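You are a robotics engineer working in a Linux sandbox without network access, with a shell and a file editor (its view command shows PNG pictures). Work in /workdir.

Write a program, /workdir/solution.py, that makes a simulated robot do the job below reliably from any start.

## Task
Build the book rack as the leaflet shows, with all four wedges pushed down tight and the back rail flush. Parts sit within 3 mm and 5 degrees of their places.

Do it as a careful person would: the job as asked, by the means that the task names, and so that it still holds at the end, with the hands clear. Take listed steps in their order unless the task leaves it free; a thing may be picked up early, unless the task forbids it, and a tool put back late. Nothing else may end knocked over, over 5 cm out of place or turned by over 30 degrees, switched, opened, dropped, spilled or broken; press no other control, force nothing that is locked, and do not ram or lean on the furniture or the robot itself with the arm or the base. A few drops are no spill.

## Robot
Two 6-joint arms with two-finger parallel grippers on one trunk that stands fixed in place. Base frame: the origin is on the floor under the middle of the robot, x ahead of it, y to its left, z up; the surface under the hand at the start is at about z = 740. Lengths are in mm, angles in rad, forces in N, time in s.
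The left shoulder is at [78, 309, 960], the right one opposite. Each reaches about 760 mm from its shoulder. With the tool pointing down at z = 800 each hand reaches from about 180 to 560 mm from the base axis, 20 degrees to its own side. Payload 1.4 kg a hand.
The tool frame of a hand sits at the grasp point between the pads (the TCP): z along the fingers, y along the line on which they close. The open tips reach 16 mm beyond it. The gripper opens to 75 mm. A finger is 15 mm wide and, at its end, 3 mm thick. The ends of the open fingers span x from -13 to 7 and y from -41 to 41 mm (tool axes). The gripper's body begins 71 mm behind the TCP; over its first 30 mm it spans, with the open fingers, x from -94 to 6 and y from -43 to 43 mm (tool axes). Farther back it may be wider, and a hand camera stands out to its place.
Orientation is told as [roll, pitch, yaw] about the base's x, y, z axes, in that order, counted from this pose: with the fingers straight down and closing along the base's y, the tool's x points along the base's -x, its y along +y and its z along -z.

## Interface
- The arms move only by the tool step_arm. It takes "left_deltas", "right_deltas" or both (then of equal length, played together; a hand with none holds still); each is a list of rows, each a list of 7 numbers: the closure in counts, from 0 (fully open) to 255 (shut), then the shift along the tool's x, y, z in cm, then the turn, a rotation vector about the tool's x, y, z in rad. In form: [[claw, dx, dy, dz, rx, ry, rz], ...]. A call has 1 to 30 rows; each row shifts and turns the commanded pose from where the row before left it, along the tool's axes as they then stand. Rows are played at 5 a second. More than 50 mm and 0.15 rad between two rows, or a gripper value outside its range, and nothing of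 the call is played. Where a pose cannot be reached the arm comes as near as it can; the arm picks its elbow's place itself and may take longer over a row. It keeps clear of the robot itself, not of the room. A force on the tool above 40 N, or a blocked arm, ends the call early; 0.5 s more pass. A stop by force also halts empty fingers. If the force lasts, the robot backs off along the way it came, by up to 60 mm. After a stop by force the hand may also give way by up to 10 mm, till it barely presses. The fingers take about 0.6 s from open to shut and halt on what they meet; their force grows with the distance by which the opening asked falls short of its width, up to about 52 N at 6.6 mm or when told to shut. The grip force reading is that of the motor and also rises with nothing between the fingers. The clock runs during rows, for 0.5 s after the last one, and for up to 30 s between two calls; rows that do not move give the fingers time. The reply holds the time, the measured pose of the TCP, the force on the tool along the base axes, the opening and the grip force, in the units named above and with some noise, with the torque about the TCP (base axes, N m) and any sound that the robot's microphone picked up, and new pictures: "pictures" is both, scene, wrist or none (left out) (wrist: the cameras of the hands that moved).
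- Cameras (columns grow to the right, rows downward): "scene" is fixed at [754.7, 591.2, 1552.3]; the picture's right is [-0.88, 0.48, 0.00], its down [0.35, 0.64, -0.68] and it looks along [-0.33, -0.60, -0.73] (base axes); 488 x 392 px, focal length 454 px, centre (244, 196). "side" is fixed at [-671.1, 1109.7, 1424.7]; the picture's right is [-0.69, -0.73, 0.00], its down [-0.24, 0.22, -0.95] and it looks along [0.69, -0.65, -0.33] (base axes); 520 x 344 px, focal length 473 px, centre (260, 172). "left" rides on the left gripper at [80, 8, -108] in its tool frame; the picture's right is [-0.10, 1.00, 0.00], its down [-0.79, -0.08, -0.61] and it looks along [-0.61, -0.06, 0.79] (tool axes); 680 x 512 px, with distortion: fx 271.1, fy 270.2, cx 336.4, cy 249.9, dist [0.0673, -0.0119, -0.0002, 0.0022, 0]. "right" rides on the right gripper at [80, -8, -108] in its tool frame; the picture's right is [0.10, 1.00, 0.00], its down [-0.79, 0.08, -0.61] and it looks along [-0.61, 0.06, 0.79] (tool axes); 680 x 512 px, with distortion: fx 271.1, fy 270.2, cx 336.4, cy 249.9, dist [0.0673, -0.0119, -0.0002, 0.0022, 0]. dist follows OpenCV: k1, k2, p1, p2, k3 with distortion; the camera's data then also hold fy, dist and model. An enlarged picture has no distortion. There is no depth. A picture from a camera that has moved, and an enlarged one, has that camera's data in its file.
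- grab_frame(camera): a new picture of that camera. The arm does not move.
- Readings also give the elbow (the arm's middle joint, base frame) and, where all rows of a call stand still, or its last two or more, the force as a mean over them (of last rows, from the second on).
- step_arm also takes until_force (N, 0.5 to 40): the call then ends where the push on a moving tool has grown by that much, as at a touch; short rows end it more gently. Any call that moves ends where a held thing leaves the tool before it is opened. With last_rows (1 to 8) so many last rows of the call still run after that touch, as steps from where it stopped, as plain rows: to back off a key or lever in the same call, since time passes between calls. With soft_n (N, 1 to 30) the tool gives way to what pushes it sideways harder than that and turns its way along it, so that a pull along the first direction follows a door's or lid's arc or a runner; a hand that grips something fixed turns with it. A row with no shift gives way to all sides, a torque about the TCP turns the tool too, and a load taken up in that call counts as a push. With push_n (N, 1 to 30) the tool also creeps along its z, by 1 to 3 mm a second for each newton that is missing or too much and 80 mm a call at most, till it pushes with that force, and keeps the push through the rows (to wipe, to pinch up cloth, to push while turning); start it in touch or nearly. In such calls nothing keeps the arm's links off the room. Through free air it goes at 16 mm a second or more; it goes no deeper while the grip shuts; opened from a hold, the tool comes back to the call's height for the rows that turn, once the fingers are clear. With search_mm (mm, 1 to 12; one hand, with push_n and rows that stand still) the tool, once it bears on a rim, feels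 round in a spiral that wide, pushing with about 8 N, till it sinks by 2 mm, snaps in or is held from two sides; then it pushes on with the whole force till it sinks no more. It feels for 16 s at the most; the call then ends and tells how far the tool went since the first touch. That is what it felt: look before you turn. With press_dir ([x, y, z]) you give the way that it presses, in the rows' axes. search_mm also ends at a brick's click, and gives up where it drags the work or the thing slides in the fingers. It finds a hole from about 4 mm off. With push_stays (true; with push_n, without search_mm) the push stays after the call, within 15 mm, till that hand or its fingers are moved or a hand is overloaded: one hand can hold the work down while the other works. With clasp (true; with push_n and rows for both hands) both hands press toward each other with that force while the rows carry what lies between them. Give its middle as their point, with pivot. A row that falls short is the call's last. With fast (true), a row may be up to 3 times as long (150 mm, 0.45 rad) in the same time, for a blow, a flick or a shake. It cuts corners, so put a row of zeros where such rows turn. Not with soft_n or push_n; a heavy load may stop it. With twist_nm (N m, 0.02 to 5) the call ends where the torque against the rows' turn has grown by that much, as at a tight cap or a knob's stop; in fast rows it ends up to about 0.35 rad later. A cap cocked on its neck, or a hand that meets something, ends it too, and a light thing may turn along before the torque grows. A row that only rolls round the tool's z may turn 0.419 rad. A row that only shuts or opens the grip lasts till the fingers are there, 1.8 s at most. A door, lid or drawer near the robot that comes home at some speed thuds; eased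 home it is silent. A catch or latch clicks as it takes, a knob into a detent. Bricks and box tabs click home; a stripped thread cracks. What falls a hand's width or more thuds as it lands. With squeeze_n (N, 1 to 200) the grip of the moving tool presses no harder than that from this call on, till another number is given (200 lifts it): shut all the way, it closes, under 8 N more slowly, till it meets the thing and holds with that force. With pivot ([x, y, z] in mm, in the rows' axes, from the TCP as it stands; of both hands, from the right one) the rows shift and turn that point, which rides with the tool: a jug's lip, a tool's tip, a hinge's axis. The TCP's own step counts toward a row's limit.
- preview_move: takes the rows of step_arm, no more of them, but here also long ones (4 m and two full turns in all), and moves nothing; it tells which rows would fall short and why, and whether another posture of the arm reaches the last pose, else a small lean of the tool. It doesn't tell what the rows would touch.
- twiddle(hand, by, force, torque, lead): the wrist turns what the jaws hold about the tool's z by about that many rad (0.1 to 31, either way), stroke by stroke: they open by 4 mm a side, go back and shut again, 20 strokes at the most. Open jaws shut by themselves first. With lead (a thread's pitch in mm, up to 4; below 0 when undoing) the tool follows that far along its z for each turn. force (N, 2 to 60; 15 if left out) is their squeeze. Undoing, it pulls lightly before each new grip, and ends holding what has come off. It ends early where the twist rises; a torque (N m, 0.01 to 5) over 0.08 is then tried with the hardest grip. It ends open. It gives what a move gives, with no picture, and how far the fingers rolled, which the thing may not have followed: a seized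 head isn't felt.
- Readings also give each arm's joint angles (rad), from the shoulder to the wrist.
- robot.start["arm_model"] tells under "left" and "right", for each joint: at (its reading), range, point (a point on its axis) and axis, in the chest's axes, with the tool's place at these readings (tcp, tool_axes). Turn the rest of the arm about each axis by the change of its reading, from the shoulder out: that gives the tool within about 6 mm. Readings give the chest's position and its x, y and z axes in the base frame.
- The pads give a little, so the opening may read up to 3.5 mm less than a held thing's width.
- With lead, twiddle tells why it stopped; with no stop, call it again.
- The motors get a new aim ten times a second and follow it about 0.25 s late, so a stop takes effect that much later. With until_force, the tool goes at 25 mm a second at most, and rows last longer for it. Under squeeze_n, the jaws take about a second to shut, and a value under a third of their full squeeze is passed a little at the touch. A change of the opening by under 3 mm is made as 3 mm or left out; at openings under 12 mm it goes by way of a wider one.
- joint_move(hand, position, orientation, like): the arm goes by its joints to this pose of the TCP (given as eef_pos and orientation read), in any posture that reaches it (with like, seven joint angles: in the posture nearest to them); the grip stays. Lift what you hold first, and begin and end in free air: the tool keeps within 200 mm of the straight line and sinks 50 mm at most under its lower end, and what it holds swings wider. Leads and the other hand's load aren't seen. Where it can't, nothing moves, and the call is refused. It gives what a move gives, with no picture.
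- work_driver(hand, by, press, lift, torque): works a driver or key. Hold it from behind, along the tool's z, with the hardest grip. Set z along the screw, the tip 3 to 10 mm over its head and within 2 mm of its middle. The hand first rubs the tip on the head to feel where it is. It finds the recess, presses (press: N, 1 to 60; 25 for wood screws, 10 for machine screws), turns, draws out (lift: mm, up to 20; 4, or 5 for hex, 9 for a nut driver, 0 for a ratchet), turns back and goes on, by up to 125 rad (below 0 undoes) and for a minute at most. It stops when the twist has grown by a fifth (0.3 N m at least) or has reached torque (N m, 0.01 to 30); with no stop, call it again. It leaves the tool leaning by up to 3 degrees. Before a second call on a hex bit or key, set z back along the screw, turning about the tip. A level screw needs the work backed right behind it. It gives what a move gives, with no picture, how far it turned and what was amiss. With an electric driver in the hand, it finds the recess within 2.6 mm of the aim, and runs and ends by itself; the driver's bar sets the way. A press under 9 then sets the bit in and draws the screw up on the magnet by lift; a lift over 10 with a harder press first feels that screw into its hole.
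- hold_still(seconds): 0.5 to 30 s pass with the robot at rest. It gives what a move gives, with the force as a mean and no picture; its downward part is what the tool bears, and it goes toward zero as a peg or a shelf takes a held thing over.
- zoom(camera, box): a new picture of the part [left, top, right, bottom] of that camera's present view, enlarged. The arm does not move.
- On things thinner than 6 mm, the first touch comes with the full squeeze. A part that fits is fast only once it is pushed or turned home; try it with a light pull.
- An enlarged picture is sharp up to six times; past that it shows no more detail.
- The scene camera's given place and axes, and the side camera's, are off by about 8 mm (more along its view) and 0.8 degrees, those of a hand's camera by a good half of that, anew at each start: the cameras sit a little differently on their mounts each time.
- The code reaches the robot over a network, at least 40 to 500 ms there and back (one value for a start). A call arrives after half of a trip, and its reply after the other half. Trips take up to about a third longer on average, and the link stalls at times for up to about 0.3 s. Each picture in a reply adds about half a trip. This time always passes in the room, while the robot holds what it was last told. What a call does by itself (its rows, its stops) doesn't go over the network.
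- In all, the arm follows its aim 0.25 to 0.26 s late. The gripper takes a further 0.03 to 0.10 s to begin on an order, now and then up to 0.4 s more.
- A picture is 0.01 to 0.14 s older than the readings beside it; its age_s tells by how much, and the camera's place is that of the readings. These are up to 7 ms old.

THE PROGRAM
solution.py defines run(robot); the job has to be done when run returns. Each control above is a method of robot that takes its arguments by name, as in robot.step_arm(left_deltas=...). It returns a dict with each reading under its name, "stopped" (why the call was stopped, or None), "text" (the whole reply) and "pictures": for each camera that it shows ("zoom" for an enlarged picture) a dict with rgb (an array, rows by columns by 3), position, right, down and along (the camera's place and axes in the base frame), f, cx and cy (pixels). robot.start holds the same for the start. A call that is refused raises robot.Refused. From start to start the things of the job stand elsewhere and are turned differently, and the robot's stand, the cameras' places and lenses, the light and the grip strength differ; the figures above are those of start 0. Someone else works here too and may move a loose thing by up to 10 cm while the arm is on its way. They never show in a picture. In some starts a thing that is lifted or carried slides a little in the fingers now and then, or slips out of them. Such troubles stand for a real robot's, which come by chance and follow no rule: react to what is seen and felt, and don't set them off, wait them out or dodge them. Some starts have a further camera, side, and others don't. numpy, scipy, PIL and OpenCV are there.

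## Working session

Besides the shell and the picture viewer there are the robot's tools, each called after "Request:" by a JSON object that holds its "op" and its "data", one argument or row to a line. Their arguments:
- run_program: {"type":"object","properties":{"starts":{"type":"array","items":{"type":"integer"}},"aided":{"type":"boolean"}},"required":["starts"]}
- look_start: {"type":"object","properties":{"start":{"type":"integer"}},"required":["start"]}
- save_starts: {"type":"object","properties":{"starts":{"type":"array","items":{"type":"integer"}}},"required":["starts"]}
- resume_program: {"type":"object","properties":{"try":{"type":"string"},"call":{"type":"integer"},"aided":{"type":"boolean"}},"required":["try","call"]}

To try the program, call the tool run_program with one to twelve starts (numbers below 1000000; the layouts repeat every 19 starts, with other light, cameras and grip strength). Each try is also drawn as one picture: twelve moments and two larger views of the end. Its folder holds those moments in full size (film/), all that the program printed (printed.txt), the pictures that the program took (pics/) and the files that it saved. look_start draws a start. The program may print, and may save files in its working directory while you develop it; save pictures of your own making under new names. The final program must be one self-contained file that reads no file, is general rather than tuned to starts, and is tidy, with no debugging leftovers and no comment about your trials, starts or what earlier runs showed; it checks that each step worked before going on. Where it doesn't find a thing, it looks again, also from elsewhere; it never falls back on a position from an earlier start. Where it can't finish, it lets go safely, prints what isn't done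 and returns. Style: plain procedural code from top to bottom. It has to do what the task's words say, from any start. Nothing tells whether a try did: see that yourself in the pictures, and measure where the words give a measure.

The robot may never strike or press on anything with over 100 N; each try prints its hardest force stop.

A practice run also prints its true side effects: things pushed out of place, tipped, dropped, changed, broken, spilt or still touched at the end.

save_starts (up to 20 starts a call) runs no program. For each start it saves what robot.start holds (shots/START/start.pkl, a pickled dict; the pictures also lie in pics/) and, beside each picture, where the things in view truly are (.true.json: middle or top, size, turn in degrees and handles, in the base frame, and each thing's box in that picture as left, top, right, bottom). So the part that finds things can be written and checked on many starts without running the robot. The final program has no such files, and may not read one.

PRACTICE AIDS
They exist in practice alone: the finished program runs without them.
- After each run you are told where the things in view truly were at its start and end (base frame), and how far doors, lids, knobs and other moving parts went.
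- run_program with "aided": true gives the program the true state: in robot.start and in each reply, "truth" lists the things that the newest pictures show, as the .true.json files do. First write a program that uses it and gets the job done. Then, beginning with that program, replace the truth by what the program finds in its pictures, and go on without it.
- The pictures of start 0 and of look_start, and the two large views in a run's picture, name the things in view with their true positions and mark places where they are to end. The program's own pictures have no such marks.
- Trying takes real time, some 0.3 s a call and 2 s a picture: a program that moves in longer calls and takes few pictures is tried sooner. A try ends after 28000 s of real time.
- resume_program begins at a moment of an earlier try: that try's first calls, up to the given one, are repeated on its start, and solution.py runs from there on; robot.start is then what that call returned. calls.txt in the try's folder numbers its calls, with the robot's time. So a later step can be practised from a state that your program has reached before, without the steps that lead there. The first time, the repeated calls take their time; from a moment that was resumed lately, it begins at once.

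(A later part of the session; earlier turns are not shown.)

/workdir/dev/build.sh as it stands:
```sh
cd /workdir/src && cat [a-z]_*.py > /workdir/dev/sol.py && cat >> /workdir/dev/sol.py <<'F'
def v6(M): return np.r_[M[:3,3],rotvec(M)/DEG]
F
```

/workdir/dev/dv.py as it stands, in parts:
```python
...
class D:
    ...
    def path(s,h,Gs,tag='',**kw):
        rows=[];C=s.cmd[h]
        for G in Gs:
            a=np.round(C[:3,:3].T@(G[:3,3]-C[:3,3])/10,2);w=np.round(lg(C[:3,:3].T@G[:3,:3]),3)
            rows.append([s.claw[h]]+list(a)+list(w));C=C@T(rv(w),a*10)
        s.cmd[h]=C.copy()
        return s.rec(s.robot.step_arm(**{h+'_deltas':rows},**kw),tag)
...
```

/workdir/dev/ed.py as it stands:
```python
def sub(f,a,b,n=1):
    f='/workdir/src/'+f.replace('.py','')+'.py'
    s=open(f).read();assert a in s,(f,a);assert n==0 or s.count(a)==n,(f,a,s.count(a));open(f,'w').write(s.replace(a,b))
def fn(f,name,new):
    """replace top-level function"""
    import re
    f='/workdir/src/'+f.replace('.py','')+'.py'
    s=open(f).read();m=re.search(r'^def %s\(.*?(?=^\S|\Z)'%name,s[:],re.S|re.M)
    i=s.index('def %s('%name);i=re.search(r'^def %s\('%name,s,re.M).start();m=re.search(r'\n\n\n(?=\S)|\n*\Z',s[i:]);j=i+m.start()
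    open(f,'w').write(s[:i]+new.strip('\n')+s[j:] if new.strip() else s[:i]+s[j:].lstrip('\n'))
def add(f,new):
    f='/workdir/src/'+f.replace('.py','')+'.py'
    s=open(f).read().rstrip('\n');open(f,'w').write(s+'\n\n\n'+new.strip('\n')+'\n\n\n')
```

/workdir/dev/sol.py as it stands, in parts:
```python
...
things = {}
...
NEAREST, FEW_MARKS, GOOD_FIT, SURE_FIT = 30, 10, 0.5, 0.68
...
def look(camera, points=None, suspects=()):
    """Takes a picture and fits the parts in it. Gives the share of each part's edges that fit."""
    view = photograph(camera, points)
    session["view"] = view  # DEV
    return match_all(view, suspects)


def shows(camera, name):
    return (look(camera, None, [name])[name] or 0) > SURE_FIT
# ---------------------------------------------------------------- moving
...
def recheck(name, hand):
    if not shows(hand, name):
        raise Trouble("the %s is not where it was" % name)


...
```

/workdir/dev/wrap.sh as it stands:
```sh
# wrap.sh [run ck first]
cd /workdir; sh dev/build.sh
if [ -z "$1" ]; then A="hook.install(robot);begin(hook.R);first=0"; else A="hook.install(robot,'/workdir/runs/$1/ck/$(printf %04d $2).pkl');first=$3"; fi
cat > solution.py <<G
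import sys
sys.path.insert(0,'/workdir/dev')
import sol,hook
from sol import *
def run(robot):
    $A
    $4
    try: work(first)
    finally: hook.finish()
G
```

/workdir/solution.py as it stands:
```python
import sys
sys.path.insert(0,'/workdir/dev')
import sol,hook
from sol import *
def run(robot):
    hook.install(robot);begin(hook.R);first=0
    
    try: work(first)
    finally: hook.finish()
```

```bash
cd /workdir; cat > /tmp/e.py <<'E'
import sys;sys.path.insert(0,'/workdir/dev')
from ed import *
sub('d_vision','''def shows(camera, name):
    return (look(camera, None, [name])[name] or 0) > SURE_FIT''','''def shows(camera, name, enough=SURE_FIT):
    return (look(camera, None, [name])[name] or 0) > enough''')
sub('g_hands','''    if not shows(hand, name):''','''    if not shows(hand, name, GOOD_FIT if things[name]["parent"] == "stands" else SURE_FIT):''')
E
python3 /tmp/e.py; sh dev/wrap.sh
```

```text
(no output)
```

Request:
{"op": "run_program", "data": {
  "starts": [137,138,140,186,187,188,189,190,191,192,193,194]
}}

```text
start 137: the program ran to its end; ended at 924 s after 429 calls; force stops 0; side effects: none; picture: runs/050_start137/film.png
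truly, at the start (base frame, mm): maple shelf middle [474.0, -95.0, 759.0], turned -99.0 degrees; walnut end board middle [515.0, 255.0, 806.0], turned -90.0 degrees; walnut end board middle [515.0, -315.0, 806.0], turned -90.0 degrees; cherry wedge middle [340.0, 260.0, 782.0], turned -90.0 degrees; cherry wedge middle [340.0, 210.0, 782.0], turned -90.0 degrees; cherry wedge middle [340.0, 160.0, 782.0], turned -90.0 degrees; cherry wedge middle [340.0, 110.0, 782.0], turned -90.0 degrees; cherry divider middle [515.0, -385.0, 793.0], turned -90.0 degrees; notched back rail middle [600.0, -39.0, 754.0], turned 92.0 degrees
truly, at the end (base frame, mm): maple shelf middle [352.0, -123.0, 759.0], turned -91.0 degrees; walnut end board middle [354.0, -5.0, 800.0], turned -91.0 degrees; walnut end board middle [350.0, -240.0, 800.0], turned -91.0 degrees; cherry wedge middle [381.0, -256.0, 783.0], turned 89.0 degrees; cherry wedge middle [318.0, -255.0, 783.0], turned -91.0 degrees; cherry wedge middle [386.0, 9.0, 783.0], turned -91.0 degrees; cherry wedge middle [322.0, 10.0, 783.0], turned -91.0 degrees; cherry divider middle [352.0, -123.0, 814.0], turned -91.0 degrees; notched back rail middle [400.0, -124.0, 846.0], turned 89.0 degrees; grooved post middle [370.0, 730.0, 826.0], turned -180.0 degrees; notched strip middle [370.0, 600.0, 748.0], turned -90.0 degrees; cherry cap middle [370.0, 490.0, 749.0], turned -90.0 degrees; grooved post middle [435.0, 730.0, 826.0], turned 90.0 degrees; notched strip middle [425.0, 600.0, 748.0], turned -90.0 degrees; cherry cap middle [425.0, 490.0, 749.0], turned -90.0 degrees
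The book rack is built.
calls 429 pics 101 t 924.4 real 1223

start 138: the program ran to its end; ended at 1015 s after 463 calls; force stops 0; side effects: none; picture: runs/050_start138/film.png
truly, at the start (base frame, mm): maple shelf middle [525.0, 115.0, 759.0], turned 72.0 degrees; walnut end board middle [565.0, 305.0, 806.0], turned -90.0 degrees; walnut end board middle [565.0, -265.0, 806.0], turned -90.0 degrees; cherry wedge middle [390.0, 310.0, 782.0], turned -90.0 degrees; cherry wedge middle [390.0, 260.0, 782.0], turned -90.0 degrees; cherry wedge middle [390.0, 210.0, 782.0], turned -90.0 degrees; cherry wedge middle [390.0, 160.0, 782.0], turned -90.0 degrees; cherry divider middle [565.0, -335.0, 793.0], turned -90.0 degrees; notched back rail middle [393.0, -200.0, 754.0], turned 57.0 degrees; cherry cap middle [420.0, 540.0, 749.0], turned -90.0 degrees; cherry cap middle [475.0, 540.0, 749.0], turned -90.0 degrees; cherry cap middle [530.0, 540.0, 749.0], turned -90.0 degrees
truly, at the end (base frame, mm): maple shelf middle [400.0, -72.0, 759.0], turned 88.0 degrees; walnut end board middle [404.0, 45.0, 800.0], turned -92.0 degrees; walnut end board middle [396.0, -189.0, 800.0], turned -92.0 degrees; cherry wedge middle [427.0, -205.0, 783.0], turned -92.0 degrees; cherry wedge middle [363.0, -203.0, 784.0], turned 88.0 degrees; cherry wedge middle [436.0, 59.0, 784.0], turned -92.0 degrees; cherry wedge middle [372.0, 61.0, 783.0], turned -92.0 degrees; cherry divider middle [400.0, -72.0, 814.0], turned -92.0 degrees; notched back rail middle [448.0, -74.0, 846.0], turned 88.0 degrees; cherry cap middle [420.0, 540.0, 749.0], turned -90.0 degrees; notched strip middle [420.0, 650.0, 748.0], turned -90.0 degrees; grooved post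 middle [420.0, 780.0, 826.0], turned 180.0 degrees
The book rack is built.
calls 463 pics 115 t 1014.9 real 1368

start 140: the program ran to its end; ended at 1047 s after 455 calls; force stops 0; side effects: none; picture: runs/050_start140/film.png
truly, at the start (base frame, mm): maple shelf middle [532.0, 233.0, 759.0], turned 109.0 degrees; walnut end board middle [515.0, 455.0, 806.0], turned -90.0 degrees; walnut end board middle [515.0, -115.0, 806.0], turned -90.0 degrees; cherry wedge middle [340.0, 460.0, 782.0], turned -90.0 degrees; cherry wedge middle [340.0, 410.0, 782.0], turned -90.0 degrees; cherry wedge middle [340.0, 360.0, 782.0], turned -90.0 degrees; cherry wedge middle [340.0, 310.0, 782.0], turned -90.0 degrees; cherry divider middle [515.0, -185.0, 793.0], turned -90.0 degrees; notched back rail middle [339.0, -31.0, 754.0], turned 110.0 degrees; cherry cap middle [370.0, 690.0, 749.0], turned -90.0 degrees; cherry cap middle [425.0, 690.0, 749.0], turned -90.0 degrees
truly, at the end (base frame, mm): maple shelf middle [354.0, 77.0, 759.0], turned 90.0 degrees; walnut end board middle [354.0, 194.0, 800.0], turned -90.0 degrees; walnut end board middle [353.0, -41.0, 800.0], turned -90.0 degrees; cherry wedge middle [385.0, -56.0, 783.0], turned -91.0 degrees; cherry wedge middle [321.0, -56.0, 783.0], turned 90.0 degrees; cherry wedge middle [387.0, 209.0, 784.0], turned 90.0 degrees; cherry wedge middle [323.0, 209.0, 783.0], turned -91.0 degrees; cherry divider middle [354.0, 77.0, 814.0], turned -90.0 degrees; notched back rail middle [402.0, 76.0, 846.0], turned 90.0 degrees; cherry cap middle [370.0, 690.0, 749.0], turned -90.0 degrees; cherry cap middle [425.0, 690.0, 749.0], turned -90.0 degrees; notched strip middle [370.0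, 800.0, 748.0], turned -90.0 degrees
The book rack is built.
calls 455 pics 112 t 1047.0 real 1396

start 186: the program ran to its end; ended at 1038 s after 483 calls; force stops 0; side effects: none; picture: runs/050_start186/film.png
truly, at the start (base frame, mm): maple shelf middle [465.0, 176.0, 759.0], turned 87.0 degrees; walnut end board middle [515.0, 355.0, 806.0], turned -90.0 degrees; walnut end board middle [515.0, -215.0, 806.0], turned -90.0 degrees; cherry wedge middle [340.0, 360.0, 782.0], turned -90.0 degrees; cherry wedge middle [340.0, 310.0, 782.0], turned -90.0 degrees; cherry wedge middle [340.0, 260.0, 782.0], turned -90.0 degrees; cherry wedge middle [340.0, 210.0, 782.0], turned -90.0 degrees; cherry divider middle [515.0, -285.0, 793.0], turned -90.0 degrees; notched back rail middle [333.0, -169.0, 754.0], turned 107.0 degrees; cherry cap middle [370.0, 590.0, 749.0], turned -90.0 degrees; cherry cap middle [425.0, 590.0, 749.0], turned -90.0 degrees; notched strip middle [370.0, 700.0, 748.0], turned -90.0 degrees; cherry cap middle [480.0, 590.0, 749.0], turned -90.0 degrees; notched strip middle [425.0, 700.0, 748.0], turned -90.0 degrees; cherry cap middle [535.0, 590.0, 749.0], turned -90.0 degrees; grooved post middle [370.0, 830.0, 826.0], turned -180.0 degrees
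truly, at the end (base frame, mm): maple shelf middle [357.0, -21.0, 759.0], turned 89.0 degrees; walnut end board middle [359.0, 96.0, 800.0], turned -91.0 degrees; walnut end board middle [356.0, -139.0, 800.0], turned -91.0 degrees; cherry wedge middle [387.0, -154.0, 784.0], turned -91.0 degrees; cherry wedge middle [323.0, -153.0, 783.0], turned 89.0 degrees; cherry wedge middle [391.0, 111.0, 783.0], turned -91.0 degrees; cherry wedge middle [328.0, 112.0, 784.0], turned -91.0 degrees; cherry divider middle [358.0, -21.0, 814.0], turned -91.0 degrees; notched back rail middle [406.0, -22.0, 846.0], turned 89.0 degrees; cherry cap middle [370.0, 590.0, 749.0], turned -90.0 degrees; notched strip middle [370.0, 700.0, 748.0], turned -90.0 degrees; grooved post middle [370.0, 830.0, 826.0], turned -180.0 degrees; cherry cap middle [425.0, 590.0, 749.0], turned -90.0 degrees; notched strip middle [425.0, 700.0, 748.0], turned -90.0 degrees
The book rack is built.
calls 483 pics 121 t 1038.4 real 1431

start 187: the program ran to its end; ended at 1033 s after 439 calls; force stops 0; side effects: none; picture: runs/050_start187/film.png
truly, at the start (base frame, mm): maple shelf middle [545.0, -61.0, 759.0], turned 108.0 degrees; walnut end board middle [515.0, 255.0, 806.0], turned -90.0 degrees; walnut end board middle [515.0, -315.0, 806.0], turned -90.0 degrees; cherry wedge middle [340.0, 260.0, 782.0], turned -90.0 degrees; cherry wedge middle [340.0, 210.0, 782.0], turned -90.0 degrees; cherry wedge middle [340.0, 160.0, 782.0], turned -90.0 degrees; cherry wedge middle [340.0, 110.0, 782.0], turned -90.0 degrees; cherry divider middle [515.0, -385.0, 793.0], turned -90.0 degrees; notched back rail middle [315.0, -62.0, 754.0], turned -74.0 degrees
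truly, at the end (base frame, mm): maple shelf middle [354.0, -125.0, 759.0], turned 92.0 degrees; walnut end board middle [350.0, -7.0, 800.0], turned -88.0 degrees; walnut end board middle [358.0, -242.0, 800.0], turned -88.0 degrees; cherry wedge middle [391.0, -256.0, 784.0], turned 92.0 degrees; cherry wedge middle [327.0, -258.0, 783.0], turned -88.0 degrees; cherry wedge middle [382.0, 9.0, 783.0], turned -88.0 degrees; cherry wedge middle [318.0, 7.0, 783.0], turned -88.0 degrees; cherry divider middle [355.0, -125.0, 814.0], turned -88.0 degrees; notched back rail middle [403.0, -123.0, 846.0], turned -88.0 degrees; grooved post middle [370.0, 730.0, 826.0], turned -180.0 degrees; notched strip middle [370.0, 600.0, 748.0], turned -90.0 degrees; cherry cap middle [370.0, 490.0, 749.0], turned -90.0 degrees; grooved post middle [435.0, 730.0, 826.0], turned 90.0 degrees; notched strip middle [425.0, 600.0, 748.0], turned -90.0 degrees; cherry cap middle [425.0, 490.0, 749.0], turned -90.0 degrees; notched strip middle [480.0, 600.0, 748.0], turned -90.0 degrees
The book rack is built.
calls 439 pics 105 t 1033.2 real 1306

start 188: the program ran to its end; ended at 950 s after 441 calls; force stops 0; side effects: none; picture: runs/050_start188/film.png
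truly, at the start (base frame, mm): maple shelf middle [569.0, 79.0, 759.0], turned 134.0 degrees; walnut end board middle [565.0, 305.0, 806.0], turned -90.0 degrees; walnut end board middle [565.0, -265.0, 806.0], turned -90.0 degrees; cherry wedge middle [390.0, 310.0, 782.0], turned -90.0 degrees; cherry wedge middle [390.0, 260.0, 782.0], turned -90.0 degrees; cherry wedge middle [390.0, 210.0, 782.0], turned -90.0 degrees; cherry wedge middle [390.0, 160.0, 782.0], turned -90.0 degrees; cherry divider middle [565.0, -335.0, 793.0], turned -90.0 degrees; notched back rail middle [355.0, -90.0, 754.0], turned -97.0 degrees; cherry cap middle [420.0, 540.0, 749.0], turned -90.0 degrees; cherry cap middle [475.0, 540.0, 749.0], turned -90.0 degrees; notched strip middle [420.0, 650.0, 748.0], turned -90.0 degrees; cherry cap middle [530.0, 540.0, 749.0], turned -90.0 degrees; notched strip middle [475.0, 650.0, 748.0], turned -90.0 degrees; grooved post middle [420.0, 780.0, 826.0], turned 180.0 degrees; notched strip middle [530.0, 650.0, 748.0], turned -90.0 degrees
truly, at the end (base frame, mm): maple shelf middle [396.0, -71.0, 759.0], turned 87.0 degrees; walnut end board middle [402.0, 46.0, 800.0], turned -93.0 degrees; walnut end board middle [392.0, -188.0, 800.0], turned -93.0 degrees; cherry wedge middle [422.0, -205.0, 784.0], turned 87.0 degrees; cherry wedge middle [358.0, -202.0, 784.0], turned -93.0 degrees; cherry wedge middle [434.0, 60.0, 783.0], turned -93.0 degrees; cherry wedge middle [370.0, 63.0, 783.0], turned -93.0 degrees; cherry divider middle [397.0, -71.0, 814.0], turned -92.0 degrees; notched back rail middle [445.0, -73.0, 846.0], turned -92.0 degrees; cherry cap middle [420.0, 540.0, 749.0], turned -90.0 degrees; notched strip middle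 [420.0, 650.0, 748.0], turned -90.0 degrees; grooved post middle [420.0, 780.0, 826.0], turned 180.0 degrees; cherry cap middle [475.0, 540.0, 749.0], turned -90.0 degrees; notched strip middle [475.0, 650.0, 748.0], turned -90.0 degrees
The book rack is built.
calls 441 pics 108 t 949.7 real 1237

start 189: the program ran to its end; ended at 1153 s after 489 calls; force stops 0; side effects: none; picture: runs/050_start189/film.png
truly, at the start (base frame, mm): maple shelf middle [548.0, 151.0, 759.0], turned -73.0 degrees; walnut end board middle [515.0, 405.0, 806.0], turned -90.0 degrees; walnut end board middle [515.0, -165.0, 806.0], turned -90.0 degrees; cherry wedge middle [340.0, 410.0, 782.0], turned -90.0 degrees; cherry wedge middle [340.0, 360.0, 782.0], turned -90.0 degrees; cherry wedge middle [340.0, 310.0, 782.0], turned -90.0 degrees; cherry wedge middle [340.0, 260.0, 782.0], turned -90.0 degrees; cherry divider middle [515.0, -235.0, 793.0], turned -90.0 degrees; notched back rail middle [345.0, -11.0, 754.0], turned 114.0 degrees
truly, at the end (base frame, mm): maple shelf middle [354.0, 28.0, 759.0], turned -90.0 degrees; walnut end board middle [354.0, 146.0, 800.0], turned -90.0 degrees; walnut end board middle [353.0, -89.0, 800.0], turned -90.0 degrees; cherry wedge middle [385.0, -105.0, 784.0], turned -91.0 degrees; cherry wedge middle [320.0, -104.0, 784.0], turned 90.0 degrees; cherry wedge middle [386.0, 160.0, 783.0], turned -90.0 degrees; cherry wedge middle [323.0, 161.0, 783.0], turned -90.0 degrees; cherry divider middle [354.0, 28.0, 814.0], turned -90.0 degrees; notched back rail middle [402.0, 28.0, 846.0], turned 90.0 degrees; cherry cap middle [370.0, 640.0, 749.0], turned -90.0 degrees; notched strip middle [370.0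, 750.0, 748.0], turned -90.0 degrees; cherry cap middle [425.0, 640.0, 749.0], turned -90.0 degrees; notched strip middle [425.0, 750.0, 748.0], turned -90.0 degrees; grooved post middle [370.0, 880.0, 826.0], turned 180.0 degrees; cherry cap middle [480.0, 640.0, 749.0], turned -90.0 degrees
The book rack is built.
calls 489 pics 124 t 1153.3 real 1568

start 190: the program ran to its end; ended at 1068 s after 432 calls; force stops 0; side effects: none; picture: runs/050_start190/film.png
truly, at the start (base frame, mm): maple shelf middle [577.0, -40.0, 759.0], turned 57.0 degrees; walnut end board middle [565.0, 255.0, 806.0], turned -90.0 degrees; walnut end board middle [565.0, -315.0, 806.0], turned -90.0 degrees; cherry wedge middle [390.0, 260.0, 782.0], turned -90.0 degrees; cherry wedge middle [390.0, 210.0, 782.0], turned -90.0 degrees; cherry wedge middle [390.0, 160.0, 782.0], turned -90.0 degrees; cherry wedge middle [390.0, 110.0, 782.0], turned -90.0 degrees; cherry divider middle [565.0, -385.0, 793.0], turned -90.0 degrees; notched back rail middle [377.0, -312.0, 754.0], turned -108.0 degrees
truly, at the end (base frame, mm): maple shelf middle [400.0, -121.0, 759.0], turned 89.0 degrees; walnut end board middle [401.0, -3.0, 800.0], turned -91.0 degrees; walnut end board middle [398.0, -238.0, 800.0], turned -91.0 degrees; cherry wedge middle [430.0, -253.0, 783.0], turned 89.0 degrees; cherry wedge middle [366.0, -253.0, 783.0], turned -91.0 degrees; cherry wedge middle [433.0, 11.0, 784.0], turned -91.0 degrees; cherry wedge middle [369.0, 12.0, 783.0], turned -91.0 degrees; cherry divider middle [400.0, -120.0, 814.0], turned -91.0 degrees; notched back rail middle [448.0, -121.0, 846.0], turned -91.0 degrees; grooved post middle [420.0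, 730.0, 826.0], turned -180.0 degrees; notched strip middle [420.0, 600.0, 748.0], turned -90.0 degrees; cherry cap middle [420.0, 490.0, 749.0], turned -90.0 degrees; grooved post middle [485.0, 730.0, 826.0], turned 90.0 degrees; notched strip middle [475.0, 600.0, 748.0], turned -90.0 degrees
The book rack is built.
calls 432 pics 104 t 1067.7 real 1331

start 191: the program ran to its end; ended at 1008 s after 454 calls; force stops 0; side effects: none; picture: runs/050_start191/film.png
truly, at the start (base frame, mm): maple shelf middle [554.0, 58.0, 759.0], turned 85.0 degrees; walnut end board middle [565.0, 355.0, 806.0], turned -90.0 degrees; walnut end board middle [565.0, -215.0, 806.0], turned -90.0 degrees; cherry wedge middle [390.0, 360.0, 782.0], turned -90.0 degrees; cherry wedge middle [390.0, 310.0, 782.0], turned -90.0 degrees; cherry wedge middle [390.0, 260.0, 782.0], turned -90.0 degrees; cherry wedge middle [390.0, 210.0, 782.0], turned -90.0 degrees; cherry divider middle [565.0, -285.0, 793.0], turned -90.0 degrees; notched back rail middle [398.0, -60.0, 754.0], turned 91.0 degrees; cherry cap middle [475.0, 590.0, 749.0], turned -90.0 degrees; notched strip middle [420.0, 700.0, 748.0], turned -90.0 degrees; cherry cap middle [530.0, 590.0, 749.0], turned -90.0 degrees; notched strip middle [475.0, 700.0, 748.0], turned -90.0 degrees; grooved post middle [420.0, 830.0, 826.0], turned -180.0 degrees; cherry cap middle [585.0, 590.0, 749.0], turned -90.0 degrees; notched strip middle [530.0, 700.0, 748.0], turned -90.0 degrees
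truly, at the end (base frame, mm): maple shelf middle [401.0, -15.0, 759.0], turned 89.0 degrees; walnut end board middle [403.0, 102.0, 800.0], turned -91.0 degrees; walnut end board middle [399.0, -133.0, 800.0], turned -91.0 degrees; cherry wedge middle [431.0, -148.0, 783.0], turned -91.0 degrees; cherry wedge middle [367.0, -147.0, 783.0], turned 89.0 degrees; cherry wedge middle [436.0, 116.0, 783.0], turned -91.0 degrees; cherry wedge middle [372.0, 118.0, 783.0], turned -91.0 degrees; cherry divider middle [401.0, -15.0, 814.0], turned -91.0 degrees; notched back rail middle [450.0, -16.0, 846.0], turned 89.0 degrees; cherry cap middle [420.0, 590.0, 749.0], turned -90.0 degrees; notched strip middle [420.0, 700.0, 748.0], turned -90.0 degrees; grooved post middle [420.0, 830.0, 826.0], turned -180.0 degrees; cherry cap middle [475.0, 590.0, 749.0], turned -90.0 degrees
The book rack is built.
calls 454 pics 109 t 1008.3 real 1303

start 192: the program ran to its end; ended at 1075 s after 482 calls; force stops 0; side effects: none; picture: runs/050_start192/film.png
truly, at the start (base frame, mm): maple shelf middle [560.0, 56.0, 759.0], turned -81.0 degrees; walnut end board middle [565.0, 305.0, 806.0], turned -90.0 degrees; walnut end board middle [565.0, -265.0, 806.0], turned -90.0 degrees; cherry wedge middle [390.0, 310.0, 782.0], turned -90.0 degrees; cherry wedge middle [390.0, 260.0, 782.0], turned -90.0 degrees; cherry wedge middle [390.0, 210.0, 782.0], turned -90.0 degrees; cherry wedge middle [390.0, 160.0, 782.0], turned -90.0 degrees; cherry divider middle [565.0, -335.0, 793.0], turned -90.0 degrees; notched back rail middle [412.0, -241.0, 754.0], turned -104.0 degrees
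truly, at the end (base frame, mm): maple shelf middle [401.0, -70.0, 759.0], turned -90.0 degrees; walnut end board middle [401.0, 47.0, 800.0], turned -90.0 degrees; walnut end board middle [402.0, -188.0, 800.0], turned -90.0 degrees; cherry wedge middle [434.0, -203.0, 783.0], turned -90.0 degrees; cherry wedge middle [370.0, -203.0, 783.0], turned 90.0 degrees; cherry wedge middle [432.0, 62.0, 783.0], turned -90.0 degrees; cherry wedge middle [369.0, 62.0, 783.0], turned -90.0 degrees; cherry divider middle [402.0, -70.0, 814.0], turned -89.0 degrees; notched back rail middle [450.0, -70.0, 846.0], turned -90.0 degrees; cherry cap middle [420.0, 540.0, 749.0], turned -90.0 degrees; notched strip middle [420.0, 650.0, 748.0], turned -90.0 degrees; grooved post middle [420.0, 780.0, 826.0], turned -180.0 degrees; cherry cap middle [475.0, 540.0, 749.0], turned -90.0 degrees
The book rack is built.
calls 482 pics 116 t 1074.5 real 1456

start 193: the program ran to its end; ended at 1021 s after 446 calls; force stops 0; side effects: none; picture: runs/050_start193/film.png
truly, at the start (base frame, mm): maple shelf middle [521.0, 83.0, 759.0], turned 96.0 degrees; walnut end board middle [565.0, 405.0, 806.0], turned -90.0 degrees; walnut end board middle [565.0, -165.0, 806.0], turned -90.0 degrees; cherry wedge middle [390.0, 410.0, 782.0], turned -90.0 degrees; cherry wedge middle [390.0, 360.0, 782.0], turned -90.0 degrees; cherry wedge middle [390.0, 310.0, 782.0], turned -90.0 degrees; cherry wedge middle [390.0, 260.0, 782.0], turned -90.0 degrees; cherry divider middle [565.0, -235.0, 793.0], turned -90.0 degrees; notched back rail middle [378.0, -49.0, 754.0], turned 73.0 degrees
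truly, at the end (base frame, mm): maple shelf middle [400.0, 32.0, 759.0], turned 87.0 degrees; walnut end board middle [406.0, 149.0, 800.0], turned -93.0 degrees; walnut end board middle [394.0, -86.0, 800.0], turned -93.0 degrees; cherry wedge middle [424.0, -102.0, 784.0], turned -93.0 degrees; cherry wedge middle [360.0, -99.0, 783.0], turned -93.0 degrees; cherry wedge middle [438.0, 162.0, 784.0], turned -93.0 degrees; cherry wedge middle [374.0, 166.0, 784.0], turned -93.0 degrees; cherry divider middle [400.0, 32.0, 814.0], turned -93.0 degrees; notched back rail middle [448.0, 29.0, 846.0], turned 87.0 degrees; cherry cap middle [420.0, 640.0, 749.0], turned -90.0 degrees; notched strip middle [420.0, 750.0, 748.0], turned -90.0 degrees; cherry cap middle [475.0, 640.0, 749.0], turned -90.0 degrees
The book rack is built.
calls 446 pics 108 t 1020.7 real 1439

start 194: the program ran to its end; ended at 992 s after 430 calls; force stops 0; side effects: none; picture: runs/050_start194/film.png
truly, at the start (base frame, mm): maple shelf middle [474.0, -95.0, 759.0], turned -99.0 degrees; walnut end board middle [515.0, 255.0, 806.0], turned -90.0 degrees; walnut end board middle [515.0, -315.0, 806.0], turned -90.0 degrees; cherry wedge middle [340.0, 260.0, 782.0], turned -90.0 degrees; cherry wedge middle [340.0, 210.0, 782.0], turned -90.0 degrees; cherry wedge middle [340.0, 160.0, 782.0], turned -90.0 degrees; cherry wedge middle [340.0, 110.0, 782.0], turned -90.0 degrees; cherry divider middle [515.0, -385.0, 793.0], turned -90.0 degrees; notched back rail middle [600.0, -39.0, 754.0], turned 92.0 degrees
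truly, at the end (base frame, mm): maple shelf middle [353.0, -120.0, 759.0], turned -90.0 degrees; walnut end board middle [354.0, -3.0, 800.0], turned -90.0 degrees; walnut end board middle [353.0, -238.0, 800.0], turned -90.0 degrees; cherry wedge middle [385.0, -253.0, 783.0], turned 90.0 degrees; cherry wedge middle [321.0, -252.0, 783.0], turned -90.0 degrees; cherry wedge middle [386.0, 12.0, 784.0], turned -90.0 degrees; cherry wedge middle [322.0, 12.0, 784.0], turned -90.0 degrees; cherry divider middle [353.0, -120.0, 814.0], turned -90.0 degrees; notched back rail middle [401.0, -120.0, 846.0], turned 90.0 degrees; grooved post middle [370.0, 730.0, 826.0], turned 180.0 degrees; notched strip middle [370.0, 600.0, 748.0], turned -90.0 degrees; cherry cap middle [370.0, 490.0, 749.0], turned -90.0 degrees; notched strip middle [425.0, 600.0, 748.0], turned -90.0 degrees; grooved post middle [435.0, 730.0, 826.0], turned 90.0 degrees; cherry cap middle [425.0, 490.0, 749.0], turned -90.0 degrees
The book rack is built.
calls 430 pics 101 t 991.5 real 1226
```

```bash
cd /workdir; python3 dev/sum.py 050
```

```text
050_start137 r-grasp[-4.18, -1.49, -3.22] drag lb150 rb151 s-0.4 sq(117.1,117.6) flush1.4
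050_start138 drag lb148 rb150 s-0.6 s-0.4 sq(117.2,117.4) gate6 flush1.3
050_start140 drag lb154 rb155 s-0.3 s0.2 s0.1 sq(117.5,117.8) flush1.0
050_start186 drag lb161 lb155 rb150 s-0.1 s0.0 sq(117.6,117.5) flush1.1
050_start187 drag lb150 rb153 s-0.7 d-grasp[-3.03, -0.91, -2.17] sq(117.4,117.6) flush0.9
050_start188 drag lb152 rb150 s-0.3 s-0.2 sq(116.9,117.5) flush1.2
050_start189 drag lb-grasp[-1.04, 0.99, -3.06] lb151 rb165 rb147 s-0.7 s-0.1 sq(117.2,117.4) flush1.2
050_start190 drag lb149 rb150 s-1.2 w3-grasp[-3.62, -0.3, -2.91] sq(117.4,117.5) flush1.2
050_start191 drag lb151 rb149 s-0.6 s-0.3 sq(117.5,117.5) flush0.8
050_start192 drag lb150 rb151 s-0.6 s-0.5 sq(117.3,117.6) flush1.1
050_start193 drag lb-grasp[3.1, 1.11, 0.82] lb159 rb151 s-0.7 s-0.6 sq(117.7,117.5) flush1.1
050_start194 r-grasp[-0.8, 3.23, 0.68] drag lb150 rb150 s-0.3 sq(117.5,117.8) flush1.1
```

```bash
cd /workdir; cat dev/drop.py; awk '$1>=26 && $1<=40' runs/033_start137/dev.txt | cut -c1-170 | head -20;  awk '$1>=22 && $1<=30' runs/033_start140/dev.txt | cut -c1-170 | head; cat src/f_steps.py
```

```text
"""practice only: lets a carried part fall at a random point of its way"""
import sol,hook,numpy as np
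from sol import *
def arm(plan,seed):
    """plan: {(name, step function name): chance}"""
    dice=np.random.default_rng(seed);tr=sol.travel;snd=sol.send
    import inspect as I
    def travel(hand,goal):
        name=arms[hand]['holds'];fs=[f.function for f in I.stack(0)]
        key=next((k for k in plan if k[0]==name and k[1] in fs),None)
        if key and 'recover' not in fs and 'park' not in fs and dice.random()<plan.pop(key):
            def cut(h,c):
                sol.send=snd
                k=max(2,int(len(c)*dice.uniform(.08,.85)));snd(h,c[:k]+c[k-1:k]*2)
                arms[h]['aim']=arms[h]['q'];M=where(name)
                glide(h,shift(z=10)@M@turn(y=10*dice.choice([-1,1]))@inv(M)@where(h))
                hook.dev('DROP',name,hook.v6(where(name)))
                set_claw(h,45);arms[h]['holds']=None;lift(h,50);set_claw(h,0);arms[h]['holds']=name;arms[h]['aim']=arms[h]['q']
                raise Trouble('dropped '+name)
            sol.send=cut
        try: tr(hand,goal)
        finally: sol.send=snd
    sol.travel=travel
26 66 settle right [ 0.    0.35 -0.26  0.08  0.15 -0.27] [2.78 0.31]
27 69 settle right [ 0.13  0.2  -0.66  0.47 -0.01 -0.06] [1.67 0.17]
28 72 settle right [ 0.17  0.21 -0.29 -0.37  0.09  0.12] [2.41 0.38]
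29 72 see right camera shelf:412/3/0.94/2 rail:106/1/1.00/0 stands:27/0/0.68/0 leftB:34/0/0.75/4 w1:27/0/0.91/1 w2:22/0/0.81/0 w3:13/0/0.97/0
30 75 grasp error [-0.3   0.42 -0.22 -0.2   0.07  0.06]
31 76 closed 11.5 [-0.76  0.26 -0.17 -0.09 -0.01  0.08]
34 79 see right camera shelf:485/3/0.94/2 rail:88/19/0.67/4 rail:88/51/0.67/3 rail:88/128/0.67/2 rail:88/188/0.67/1 stands:27/0/0.29/1 leftB:11/0/0.77/2 w1:27/0/0.92/5 w2
35 86 STOPPED step_arm stopped in row 9 (right hand): the held thing left the tool; the commanded pose is now the measured one
35 86 TROUBLE the right hand was stopped: stopped in row 9 (right hand): the held thing left the tool; the commanded pose is now the measured one
35 86 CHECKPOINT trouble real 177
24 58 see right camera shelf:180/4/0.87/2 rail:156/4/0.95/0 leftB:79/0/0.69/12 stands:23/0/0.94/1
27 71 see right camera rail:154/1/0.93/1 rightB:121/8/0.74/5 stands:99/1/1.00/19 divider:56/1/0.88/1 shelf:35/1/0.81/11 shelf:35/3/0.81/6
28 74 STOPPED step_arm stopped in row 7 (right hand): the held thing left the tool; the commanded pose is now the measured one
28 74 TROUBLE the right hand was stopped: stopped in row 7 (right hand): the held thing left the tool; the commanded pose is now the measured one
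28 74 CHECKPOINT trouble real 167
# ---------------------------------------------------------------- getting to know the table

WORKSPACE = ((230, 740), (-520, 620))
UPRIGHT = [np.eye(4)]
IN_PLACE = spread(0.6, 0.6, 0.5, 2, 0.7, 0.5)


def view_from(hand, target, swing, tilt, distance):
    """Takes a hand's camera to a view of a point, swung so far from the way that the arm points. Tells whether it could."""
    heading = np.arctan2(target[1] - 300 * SIDE[hand], target[0] - 60) / DEG + swing
    goal = camera_toward(hand, target, heading, tilt, distance)
    if strain(hand, goal) > 1 or clearance(hand, joints_for(hand, goal), 75, obstacles(hand)) < 40:
        return False
    travel(hand, goal)
    return True


def watch(hand, target, heading, room):
    """Takes a free hand's camera to where it sees a point from about this heading, leaving the other arm so much room."""
    options, best = [], (np.inf, None)
    for swing, tilt, distance in product((0, 15, -15, 30, -30, 45, -45), (62, 52, 42), (260, 310, 360, 420)):
        goal = camera_toward(hand, target, heading + swing, tilt, distance)
        if strain(hand, goal) < 1:
            options.append((strain(hand, goal) + abs(swing) / 60 + (62 - tilt) / 50 + distance / 250, goal))
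    boxes, blinds = obstacles(hand), obstacles(hand, [arms[OTHER[hand]]["holds"]])
    for cost, goal in sorted(options, key=lambda option: option[0]):
        if cost > best[0]:
            break
        q, sight = joints_for(hand, goal), np.linspace(target, (goal @ arms[hand]["mount"])[:3, 3], 30)[3:]
        spare = gap(arm_dots(hand, q, 75), arm_boxes(OTHER[hand]))
        cost += max(0, room - spare) / 20 + 2 * (gap(sight, blinds) < 0)
        if cost < best[0] and spare > 80 and clearance(hand, q, 75, boxes) > 40:
            best = cost, goal
    if best[1] is None:
        raise Trouble("the %s hand finds no place to watch from" % hand)
    set_claw(hand, 75)
    travel(hand, best[1])


def views_of(region):
    """Views of a region of the table, one after the other: the fixed camera's, then the hands' from several sides."""
    corners = np.array([(x, y, z) for x in region[0] for y in region[1] for z in (TABLE, TABLE + 100)])
    yield photograph("scene", corners)
    x, y = np.mean(region, 1)
    for hand in sorted(HANDS, key=lambda hand: -SIDE[hand] * y):
        own = (x, y + SIDE[hand] * max(0, np.ptp(region[1]) / 2 - 400), TABLE)
        for swing, tilt in ((0, 40), (-35, 45), (35, 45), (0, 55)):
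            if view_from(hand, own, swing * SIDE[hand], tilt, 430):
                yield photograph(hand)
        park(hand)
        yield photograph("scene", corners)


def seek(name, solid, rests, *regions):
    """Looks for a part in one region after the other, from all sides if need be."""
    if name in things:
        things[name]["shape"] = None
    for region in regions:
        for view in views_of(region):
            match_all(view)
            if find(view, name, solid, rests, region):
                return park(*HANDS)
    raise Trouble("the %s was not found" % name)


def table_top():
    """The region of the table in which loose parts can be."""
    return where("stands")[:2, 3:] + [(-275, 150), (-875, 190)]


def survey():
    """Finds the kit, and sets the arms and cameras right by looking at it from several sides."""
    start = session["robot"].start
    for hand in HANDS:
        if not match_fingers(hand, start["pictures"][hand]):
            raise Trouble("the %s camera does not show its fingers" % hand)
    park(*HANDS)
    seek("shelf", SHELF, turned(UPRIGHT, 90), WORKSPACE)
    seek("stands", FULL_STANDS, turned(UPRIGHT, 30, 1), WORKSPACE)
    things["stands"].update(shape=STANDS, play=np.zeros((6, 6)))
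    for name, (solid, place) in KIT.items():
        believe(name, spread(0.6, 0.4, 0.4, 0.6, 0.3, 0.5), parent="stands", pose=place, shape=solid, play=IN_PLACE)
    seek("rail", RAIL, turned(UPRIGHT, 90, 2), table_top() + [(30, 0), (155, -230)], table_top())
    for hand in HANDS:
        s = SIDE[hand]
        shelf, stand = where("shelf")[:3, 3], apply(where("stands"), (-60, -300 + 240 * s, 0))
        for target, swing, tilt, distance in ((shelf, 0, 42, 430), (stand, -15 * s, 45, 330), (shelf, -35 * s, 48, 340)):
            if view_from(hand, target, swing, tilt, distance):
                look(hand)
        park(hand)
```

```bash
cd /workdir && cat dev/final.sh && cat dev/wrap.sh && cat dev/drop.py && wc -l src/*.py
```

```text
cd /workdir; cat src/[a-z]_*.py | grep -v '# DEV$' | python3 -c "
import sys,re
s=sys.stdin.read()
s=re.sub(r'\n{4,}','\n\n\n',s)
s=re.sub(r'([^\n])\n(# -{20})',r'\1\n\n\n\2',s)
s=re.sub(r'([^\n])\n\n(# -{20})',r'\1\n\n\n\2',s)
open('solution.py','w').write(s.rstrip()+'\n')"
python3 -c "import ast;ast.parse(open('/workdir/solution.py').read())"; wc -l solution.py
# wrap.sh [run ck first]
cd /workdir; sh dev/build.sh
if [ -z "$1" ]; then A="hook.install(robot);begin(hook.R);first=0"; else A="hook.install(robot,'/workdir/runs/$1/ck/$(printf %04d $2).pkl');first=$3"; fi
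cat > solution.py <<G
import sys
sys.path.insert(0,'/workdir/dev')
import sol,hook
from sol import *
def run(robot):
    $A
    $4
    try: work(first)
    finally: hook.finish()
G
"""practice only: lets a carried part fall at a random point of its way"""
import sol,hook,numpy as np
from sol import *
def arm(plan,seed):
    """plan: {(name, step function name): chance}"""
    dice=np.random.default_rng(seed);tr=sol.travel;snd=sol.send
    import inspect as I
    def travel(hand,goal):
        name=arms[hand]['holds'];fs=[f.function for f in I.stack(0)]
        key=next((k for k in plan if k[0]==name and k[1] in fs),None)
        if key and 'recover' not in fs and 'park' not in fs and dice.random()<plan.pop(key):
            def cut(h,c):
                sol.send=snd
                k=max(2,int(len(c)*dice.uniform(.08,.85)));snd(h,c[:k]+c[k-1:k]*2)
                arms[h]['aim']=arms[h]['q'];M=where(name)
                glide(h,shift(z=10)@M@turn(y=10*dice.choice([-1,1]))@inv(M)@where(h))
                hook.dev('DROP',name,hook.v6(where(name)))
                set_claw(h,45);arms[h]['holds']=None;lift(h,50);set_claw(h,0);arms[h]['holds']=name;arms[h]['aim']=arms[h]['q']
                raise Trouble('dropped '+name)
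            sol.send=cut
        try: tr(hand,goal)
        finally: sol.send=snd
    sol.travel=travel
  207 src/a_geo.py
   44 src/b_arm.py
  131 src/c_filter.py
  381 src/d_vision.py
  244 src/e_motion.py
   92 src/f_steps.py
   97 src/g_hands.py
  362 src/h_steps.py
  217 src/i_run.py
 1775 total
```

```bash
cd /workdir && cat src/i_run.py
```

```text
# ---------------------------------------------------------------- when something goes wrong

def resting(name):
    """The ways in which a part can rest on the table, upright first."""
    tips = [turn(y=90), turn(y=-90)] * (name in SLIM) + [turn(x=86), turn(x=-86)] * (name in WEDGES)
    return UPRIGHT + [shift(z=-apply(M, SHAPES[name]["dots"])[:, 2].min()) @ M for M in tips]


def glimpse(name):
    """Looks with a free hand's camera whether a part is where it is thought to be."""
    spot = apply(where(name), SHAPES[name]["dots"]).mean(0)
    for hand, swing in product(sorted(HANDS, key=lambda hand: -SIDE[hand] * spot[1]), (0, 30)):
        if not arms[hand]["holds"] and view_from(hand, spot, -swing * SIDE[hand], 42, 330):
            seen = shows(hand, name)
            park(hand)
            if seen:
                return True
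    return False


def locate(name, near):
    """Finds a part again: where it was last, or round a point, or anywhere on the table. What sits on it has gone with it."""
    if name in parts() and (name == "shelf" or things[name]["parent"]) and glimpse(name):
        return
    riders = [n for n in SHAPES if things[n]["parent"] == name]
    solid = joined((SHAPES[name], np.eye(4)), *[(SHAPES[n], things[n]["pose"]) for n in riders if n not in WEDGES])
    rests = turned([turn(z=yaw_of(where("shelf"))) @ M for M in resting(name)], 90 if name in ("shelf", *SLIM) else 180)
    for n in riders:
        things[n]["shape"] = None
    top = table_top()
    seek(name, solid, rests, np.clip(near[:2, None] + (-160, 160), top[:, :1], top[:, 1:]), top)
    for n in (name, *riders):
        things[n]["shape"] = SHAPES[n]
    things[name]["fallen"] = where(name)[2, 2] < 0.5
    if things[name]["dropped"]:
        doubt(name, spread(6, 6, 6, 2, 2, 2))
        glimpse(name)


def fallen_grips(name, hand):
    """Grips on a lying part, with the fingertips just clear of its lower side, and its width between them.

    A wedge is taken by its head, the rail so that one end is left for the other hand."""
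    rest = max(resting(name), key=lambda M: M[2, :3] @ where(name)[2, :3])
    if name == "rail":
        spots, width = [(0, -SIDE[hand] * rest[2, 0] * y, 14) for y in (20, -20, 60, 90, 132)], 28
        ways = product((90, -90), (10, 25, 40))
    else:
        spots, width = [(0, 0, 58)], 10 if abs(rest[2, 1]) > 0.5 else 17.5
        ways = [(180, 45), (180, 35), (0, -25), (0, -10)]
    grips = []
    for (swing, lean), (rank, spot) in product(ways, enumerate(apply(rest, spots))):
        axes = aimed(np.arctan2(rest[1, 2], rest[0, 2]) / DEG + swing, lean)
        tool = shift(*spot[:2], 1.2 + 6 * abs(np.sin(lean * DEG))) @ axes @ shift(z=-16)
        grips.append((inv(rest) @ tool, rank ** 2 / 20 + abs(lean - 40) / 150))
    return grips, width


def hands_for_fallen(name):
    """The hands that can pick a lying part up, the better one first."""
    options = []
    for hand in HANDS:
        grips, width = fallen_grips(name, hand)
        options += ranked_grips(name, grips, width + 14, [hand])[:1]
    return [option[1] for option in sorted(options, key=lambda option: option[0])]


def hand_over(giver):
    """Holds the rail upright in the air, where the other hand takes it by its faces."""
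    taker, grips, boxes, options = OTHER[giver], rail_grips((-105,))[1:], obstacles(giver), []
    for _ in range(2):
        reverse("rail")
        for x, y, z, yaw in product((360, 420, 480), (-100, 0, 100), (920, 980), range(-60, 61, 15)):
            M = shift(x, y, z) @ turn(z=yaw + 90 - 90 * SIDE[giver])
            tool = grip_for(giver, M)
            if inv(things["rail"]["pose"])[1, 3] > -35:
                options.append((max(strain(giver, tool), strain(taker, M @ grips[0][0])) + abs(yaw) / 300, tool))
    free = (tool for cost, tool in sorted(options, key=lambda option: option[0])
            if cost < 1.1 and clearance(giver, joints_for(giver, tool), 28, boxes) > 40)
    tool = next(free, None)
    if tool is None:
        raise Trouble("there is no place to hand the rail over")
    session["dev"]("handover", v6(tool))  # DEV
    travel(giver, tool)
    if SIDE[giver] * where("rail")[1, 1] < 0:
        reverse("rail")
    look(giver)
    take("rail", grips, 12, [taker])
    arms[giver]["holds"] = None
    set_claw(giver, 60)
    glide(giver, where(giver) @ shift(z=-50))
    park(giver)


def set_down(hand):
    """Puts what a hand holds on a free spot of the table, upright if the arm can."""
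    name, boxes, (xs, ys) = arms[hand]["holds"], obstacles(hand), table_top() + (70, -40)
    for rest in resting(name):
        spots = [shift(x, y, TABLE) @ turn(z=yaw) @ rest
                 for x, y, yaw in product(np.linspace(*xs, 7), np.linspace(*ys, 16), range(0, 360, 30))]
        costs = [strain(hand, grip_for(hand, M)) for M in spots]
        free = (spots[i] for i in np.argsort(costs) if costs[i] < 1
                and clearance(hand, joints_for(hand, grip_for(hand, shift(z=10) @ spots[i])), 40, boxes) > 18)
        spot = next(free, None)
        if spot is not None:
            break
    else:
        raise Trouble("there is no place to put the %s down" % name)
    session["dev"]("spot", v6(spot))  # DEV
    travel(hand, grip_for(hand, shift(z=36) @ spot))
    for height in (20, 8):
        look(hand)
        settle(hand, grip_for(hand, shift(z=height) @ spot), within=1.3)
    shove(hand, [grip_for(hand, shift(z=-2) @ spot)], -1 * UP, speed=2)
    leave_on_table(hand)
    lift(hand)
    park(hand)


def stand_up(name):
    """Picks up the rail or a wedge that has fallen over and brings it upright. The shelf is moved first if it is in the way."""
    hand = things[name]["parent"]
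    if not hand:
        if things["left board"]["parent"] == "stands" and not hands_for_fallen(name):
            place_shelf()
            locate(name, where(name)[:3, 3])
        hand = (hands_for_fallen(name) or HANDS)[0]
        take(name, *fallen_grips(name, hand), [hand], spare=14)
        lift(hand)
    if name in WEDGES:
        stand_wedge(hand, "left" if name in WEDGES[:2] else "right")
    while name == "rail" and (hand == "left" or arms[hand]["opening"] > 20):
        hand_over(hand)
        hand = OTHER[hand]
    things[name]["fallen"] = False


def back_off():
    """Takes both hands clear of the work. A hand keeps what it carries, but not what rests on the table."""
    for hand in HANDS:
        name = arms[hand]["holds"]
        if name and arms[hand]["opening"] < EMPTY:
            believe(name, things[name]["before"]["play"] + spread(1, 1, 1, 1, 1, 1), dropped=True, **things[name]["before"])
            arms[hand]["holds"] = None
        relax(hand)
        if arms[hand]["holds"] and where(name)[2, 3] < TABLE + 3:
            leave_on_table(hand)
        if not arms[hand]["holds"] and arms[hand]["opening"] < 30:
            set_claw(hand, 34)
        if where(hand)[2, 3] < TABLE + 180:
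            lift(hand, 55)
    park(*sorted(HANDS, key=lambda hand: -where(hand)[2, 3]))


def recover(name):
    """Backs off and makes sure again where the shelf and a part are."""
    if name not in things:
        return back_off()
    near = {n: where(n)[:3, 3] for n in ("shelf", name)}
    back_off()
    for n in near:
        if things[n]["parent"] not in HANDS:
            locate(n, near[n])
    if things[name]["fallen"]:
        stand_up(name)


def let_go():
    back_off()
    for hand in HANDS:
        if arms[hand]["holds"]:
            set_down(hand)


# ---------------------------------------------------------------- the job

TRIES = 4
STEPS = [("find the kit", None, survey, ()),
         ("clear the rail away", "rail", clear_rail, ()),
         ("set the shelf in place", "shelf", place_shelf, ()),
         ("fit the left end board", "left board", fit_board, ("left",)),
         ("fit the right end board", "right board", fit_board, ("right",)),
         ("fit the right back wedge", "wedge 4", fit_wedge, ("wedge 4", "right", 32)),
         ("fit the right front wedge", "wedge 3", fit_wedge, ("wedge 3", "right", -32)),
         ("fit the left back wedge", "wedge 2", fit_wedge, ("wedge 2", "left", 32)),
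         ("fit the left front wedge", "wedge 1", fit_wedge, ("wedge 1", "left", -32)),
         ("fit the divider", "divider", fit_divider, ()),
         ("fit the back rail", "rail", fit_rail, ())]


def attempt(name, step, arguments):
    """Does a step, starting it afresh when something goes wrong. Tells whether it worked."""
    for again in range(TRIES):
        try:
            if again:
                recover(name)
            step(*arguments)
            return True
        except (Trouble, session["robot"].Refused) as trouble:
            print("Trouble:", trouble)
            session["dev"]("TROUBLE", trouble)  # DEV
            session["checkpoint"]("trouble")  # DEV
    return False


def run(robot):
    begin(robot)
    work(0)  # DEV
def work(first):  # DEV
    for number, (text, name, step, arguments) in enumerate(STEPS):
        if number < first: continue  # DEV
        if not attempt(name, step, arguments):
            attempt(None, let_go, ())
            print("Not done:", ", ".join(text for text, *_ in STEPS[number:]))
            return
        session["checkpoint"](text)  # DEV
    print("The book rack is built.")
```

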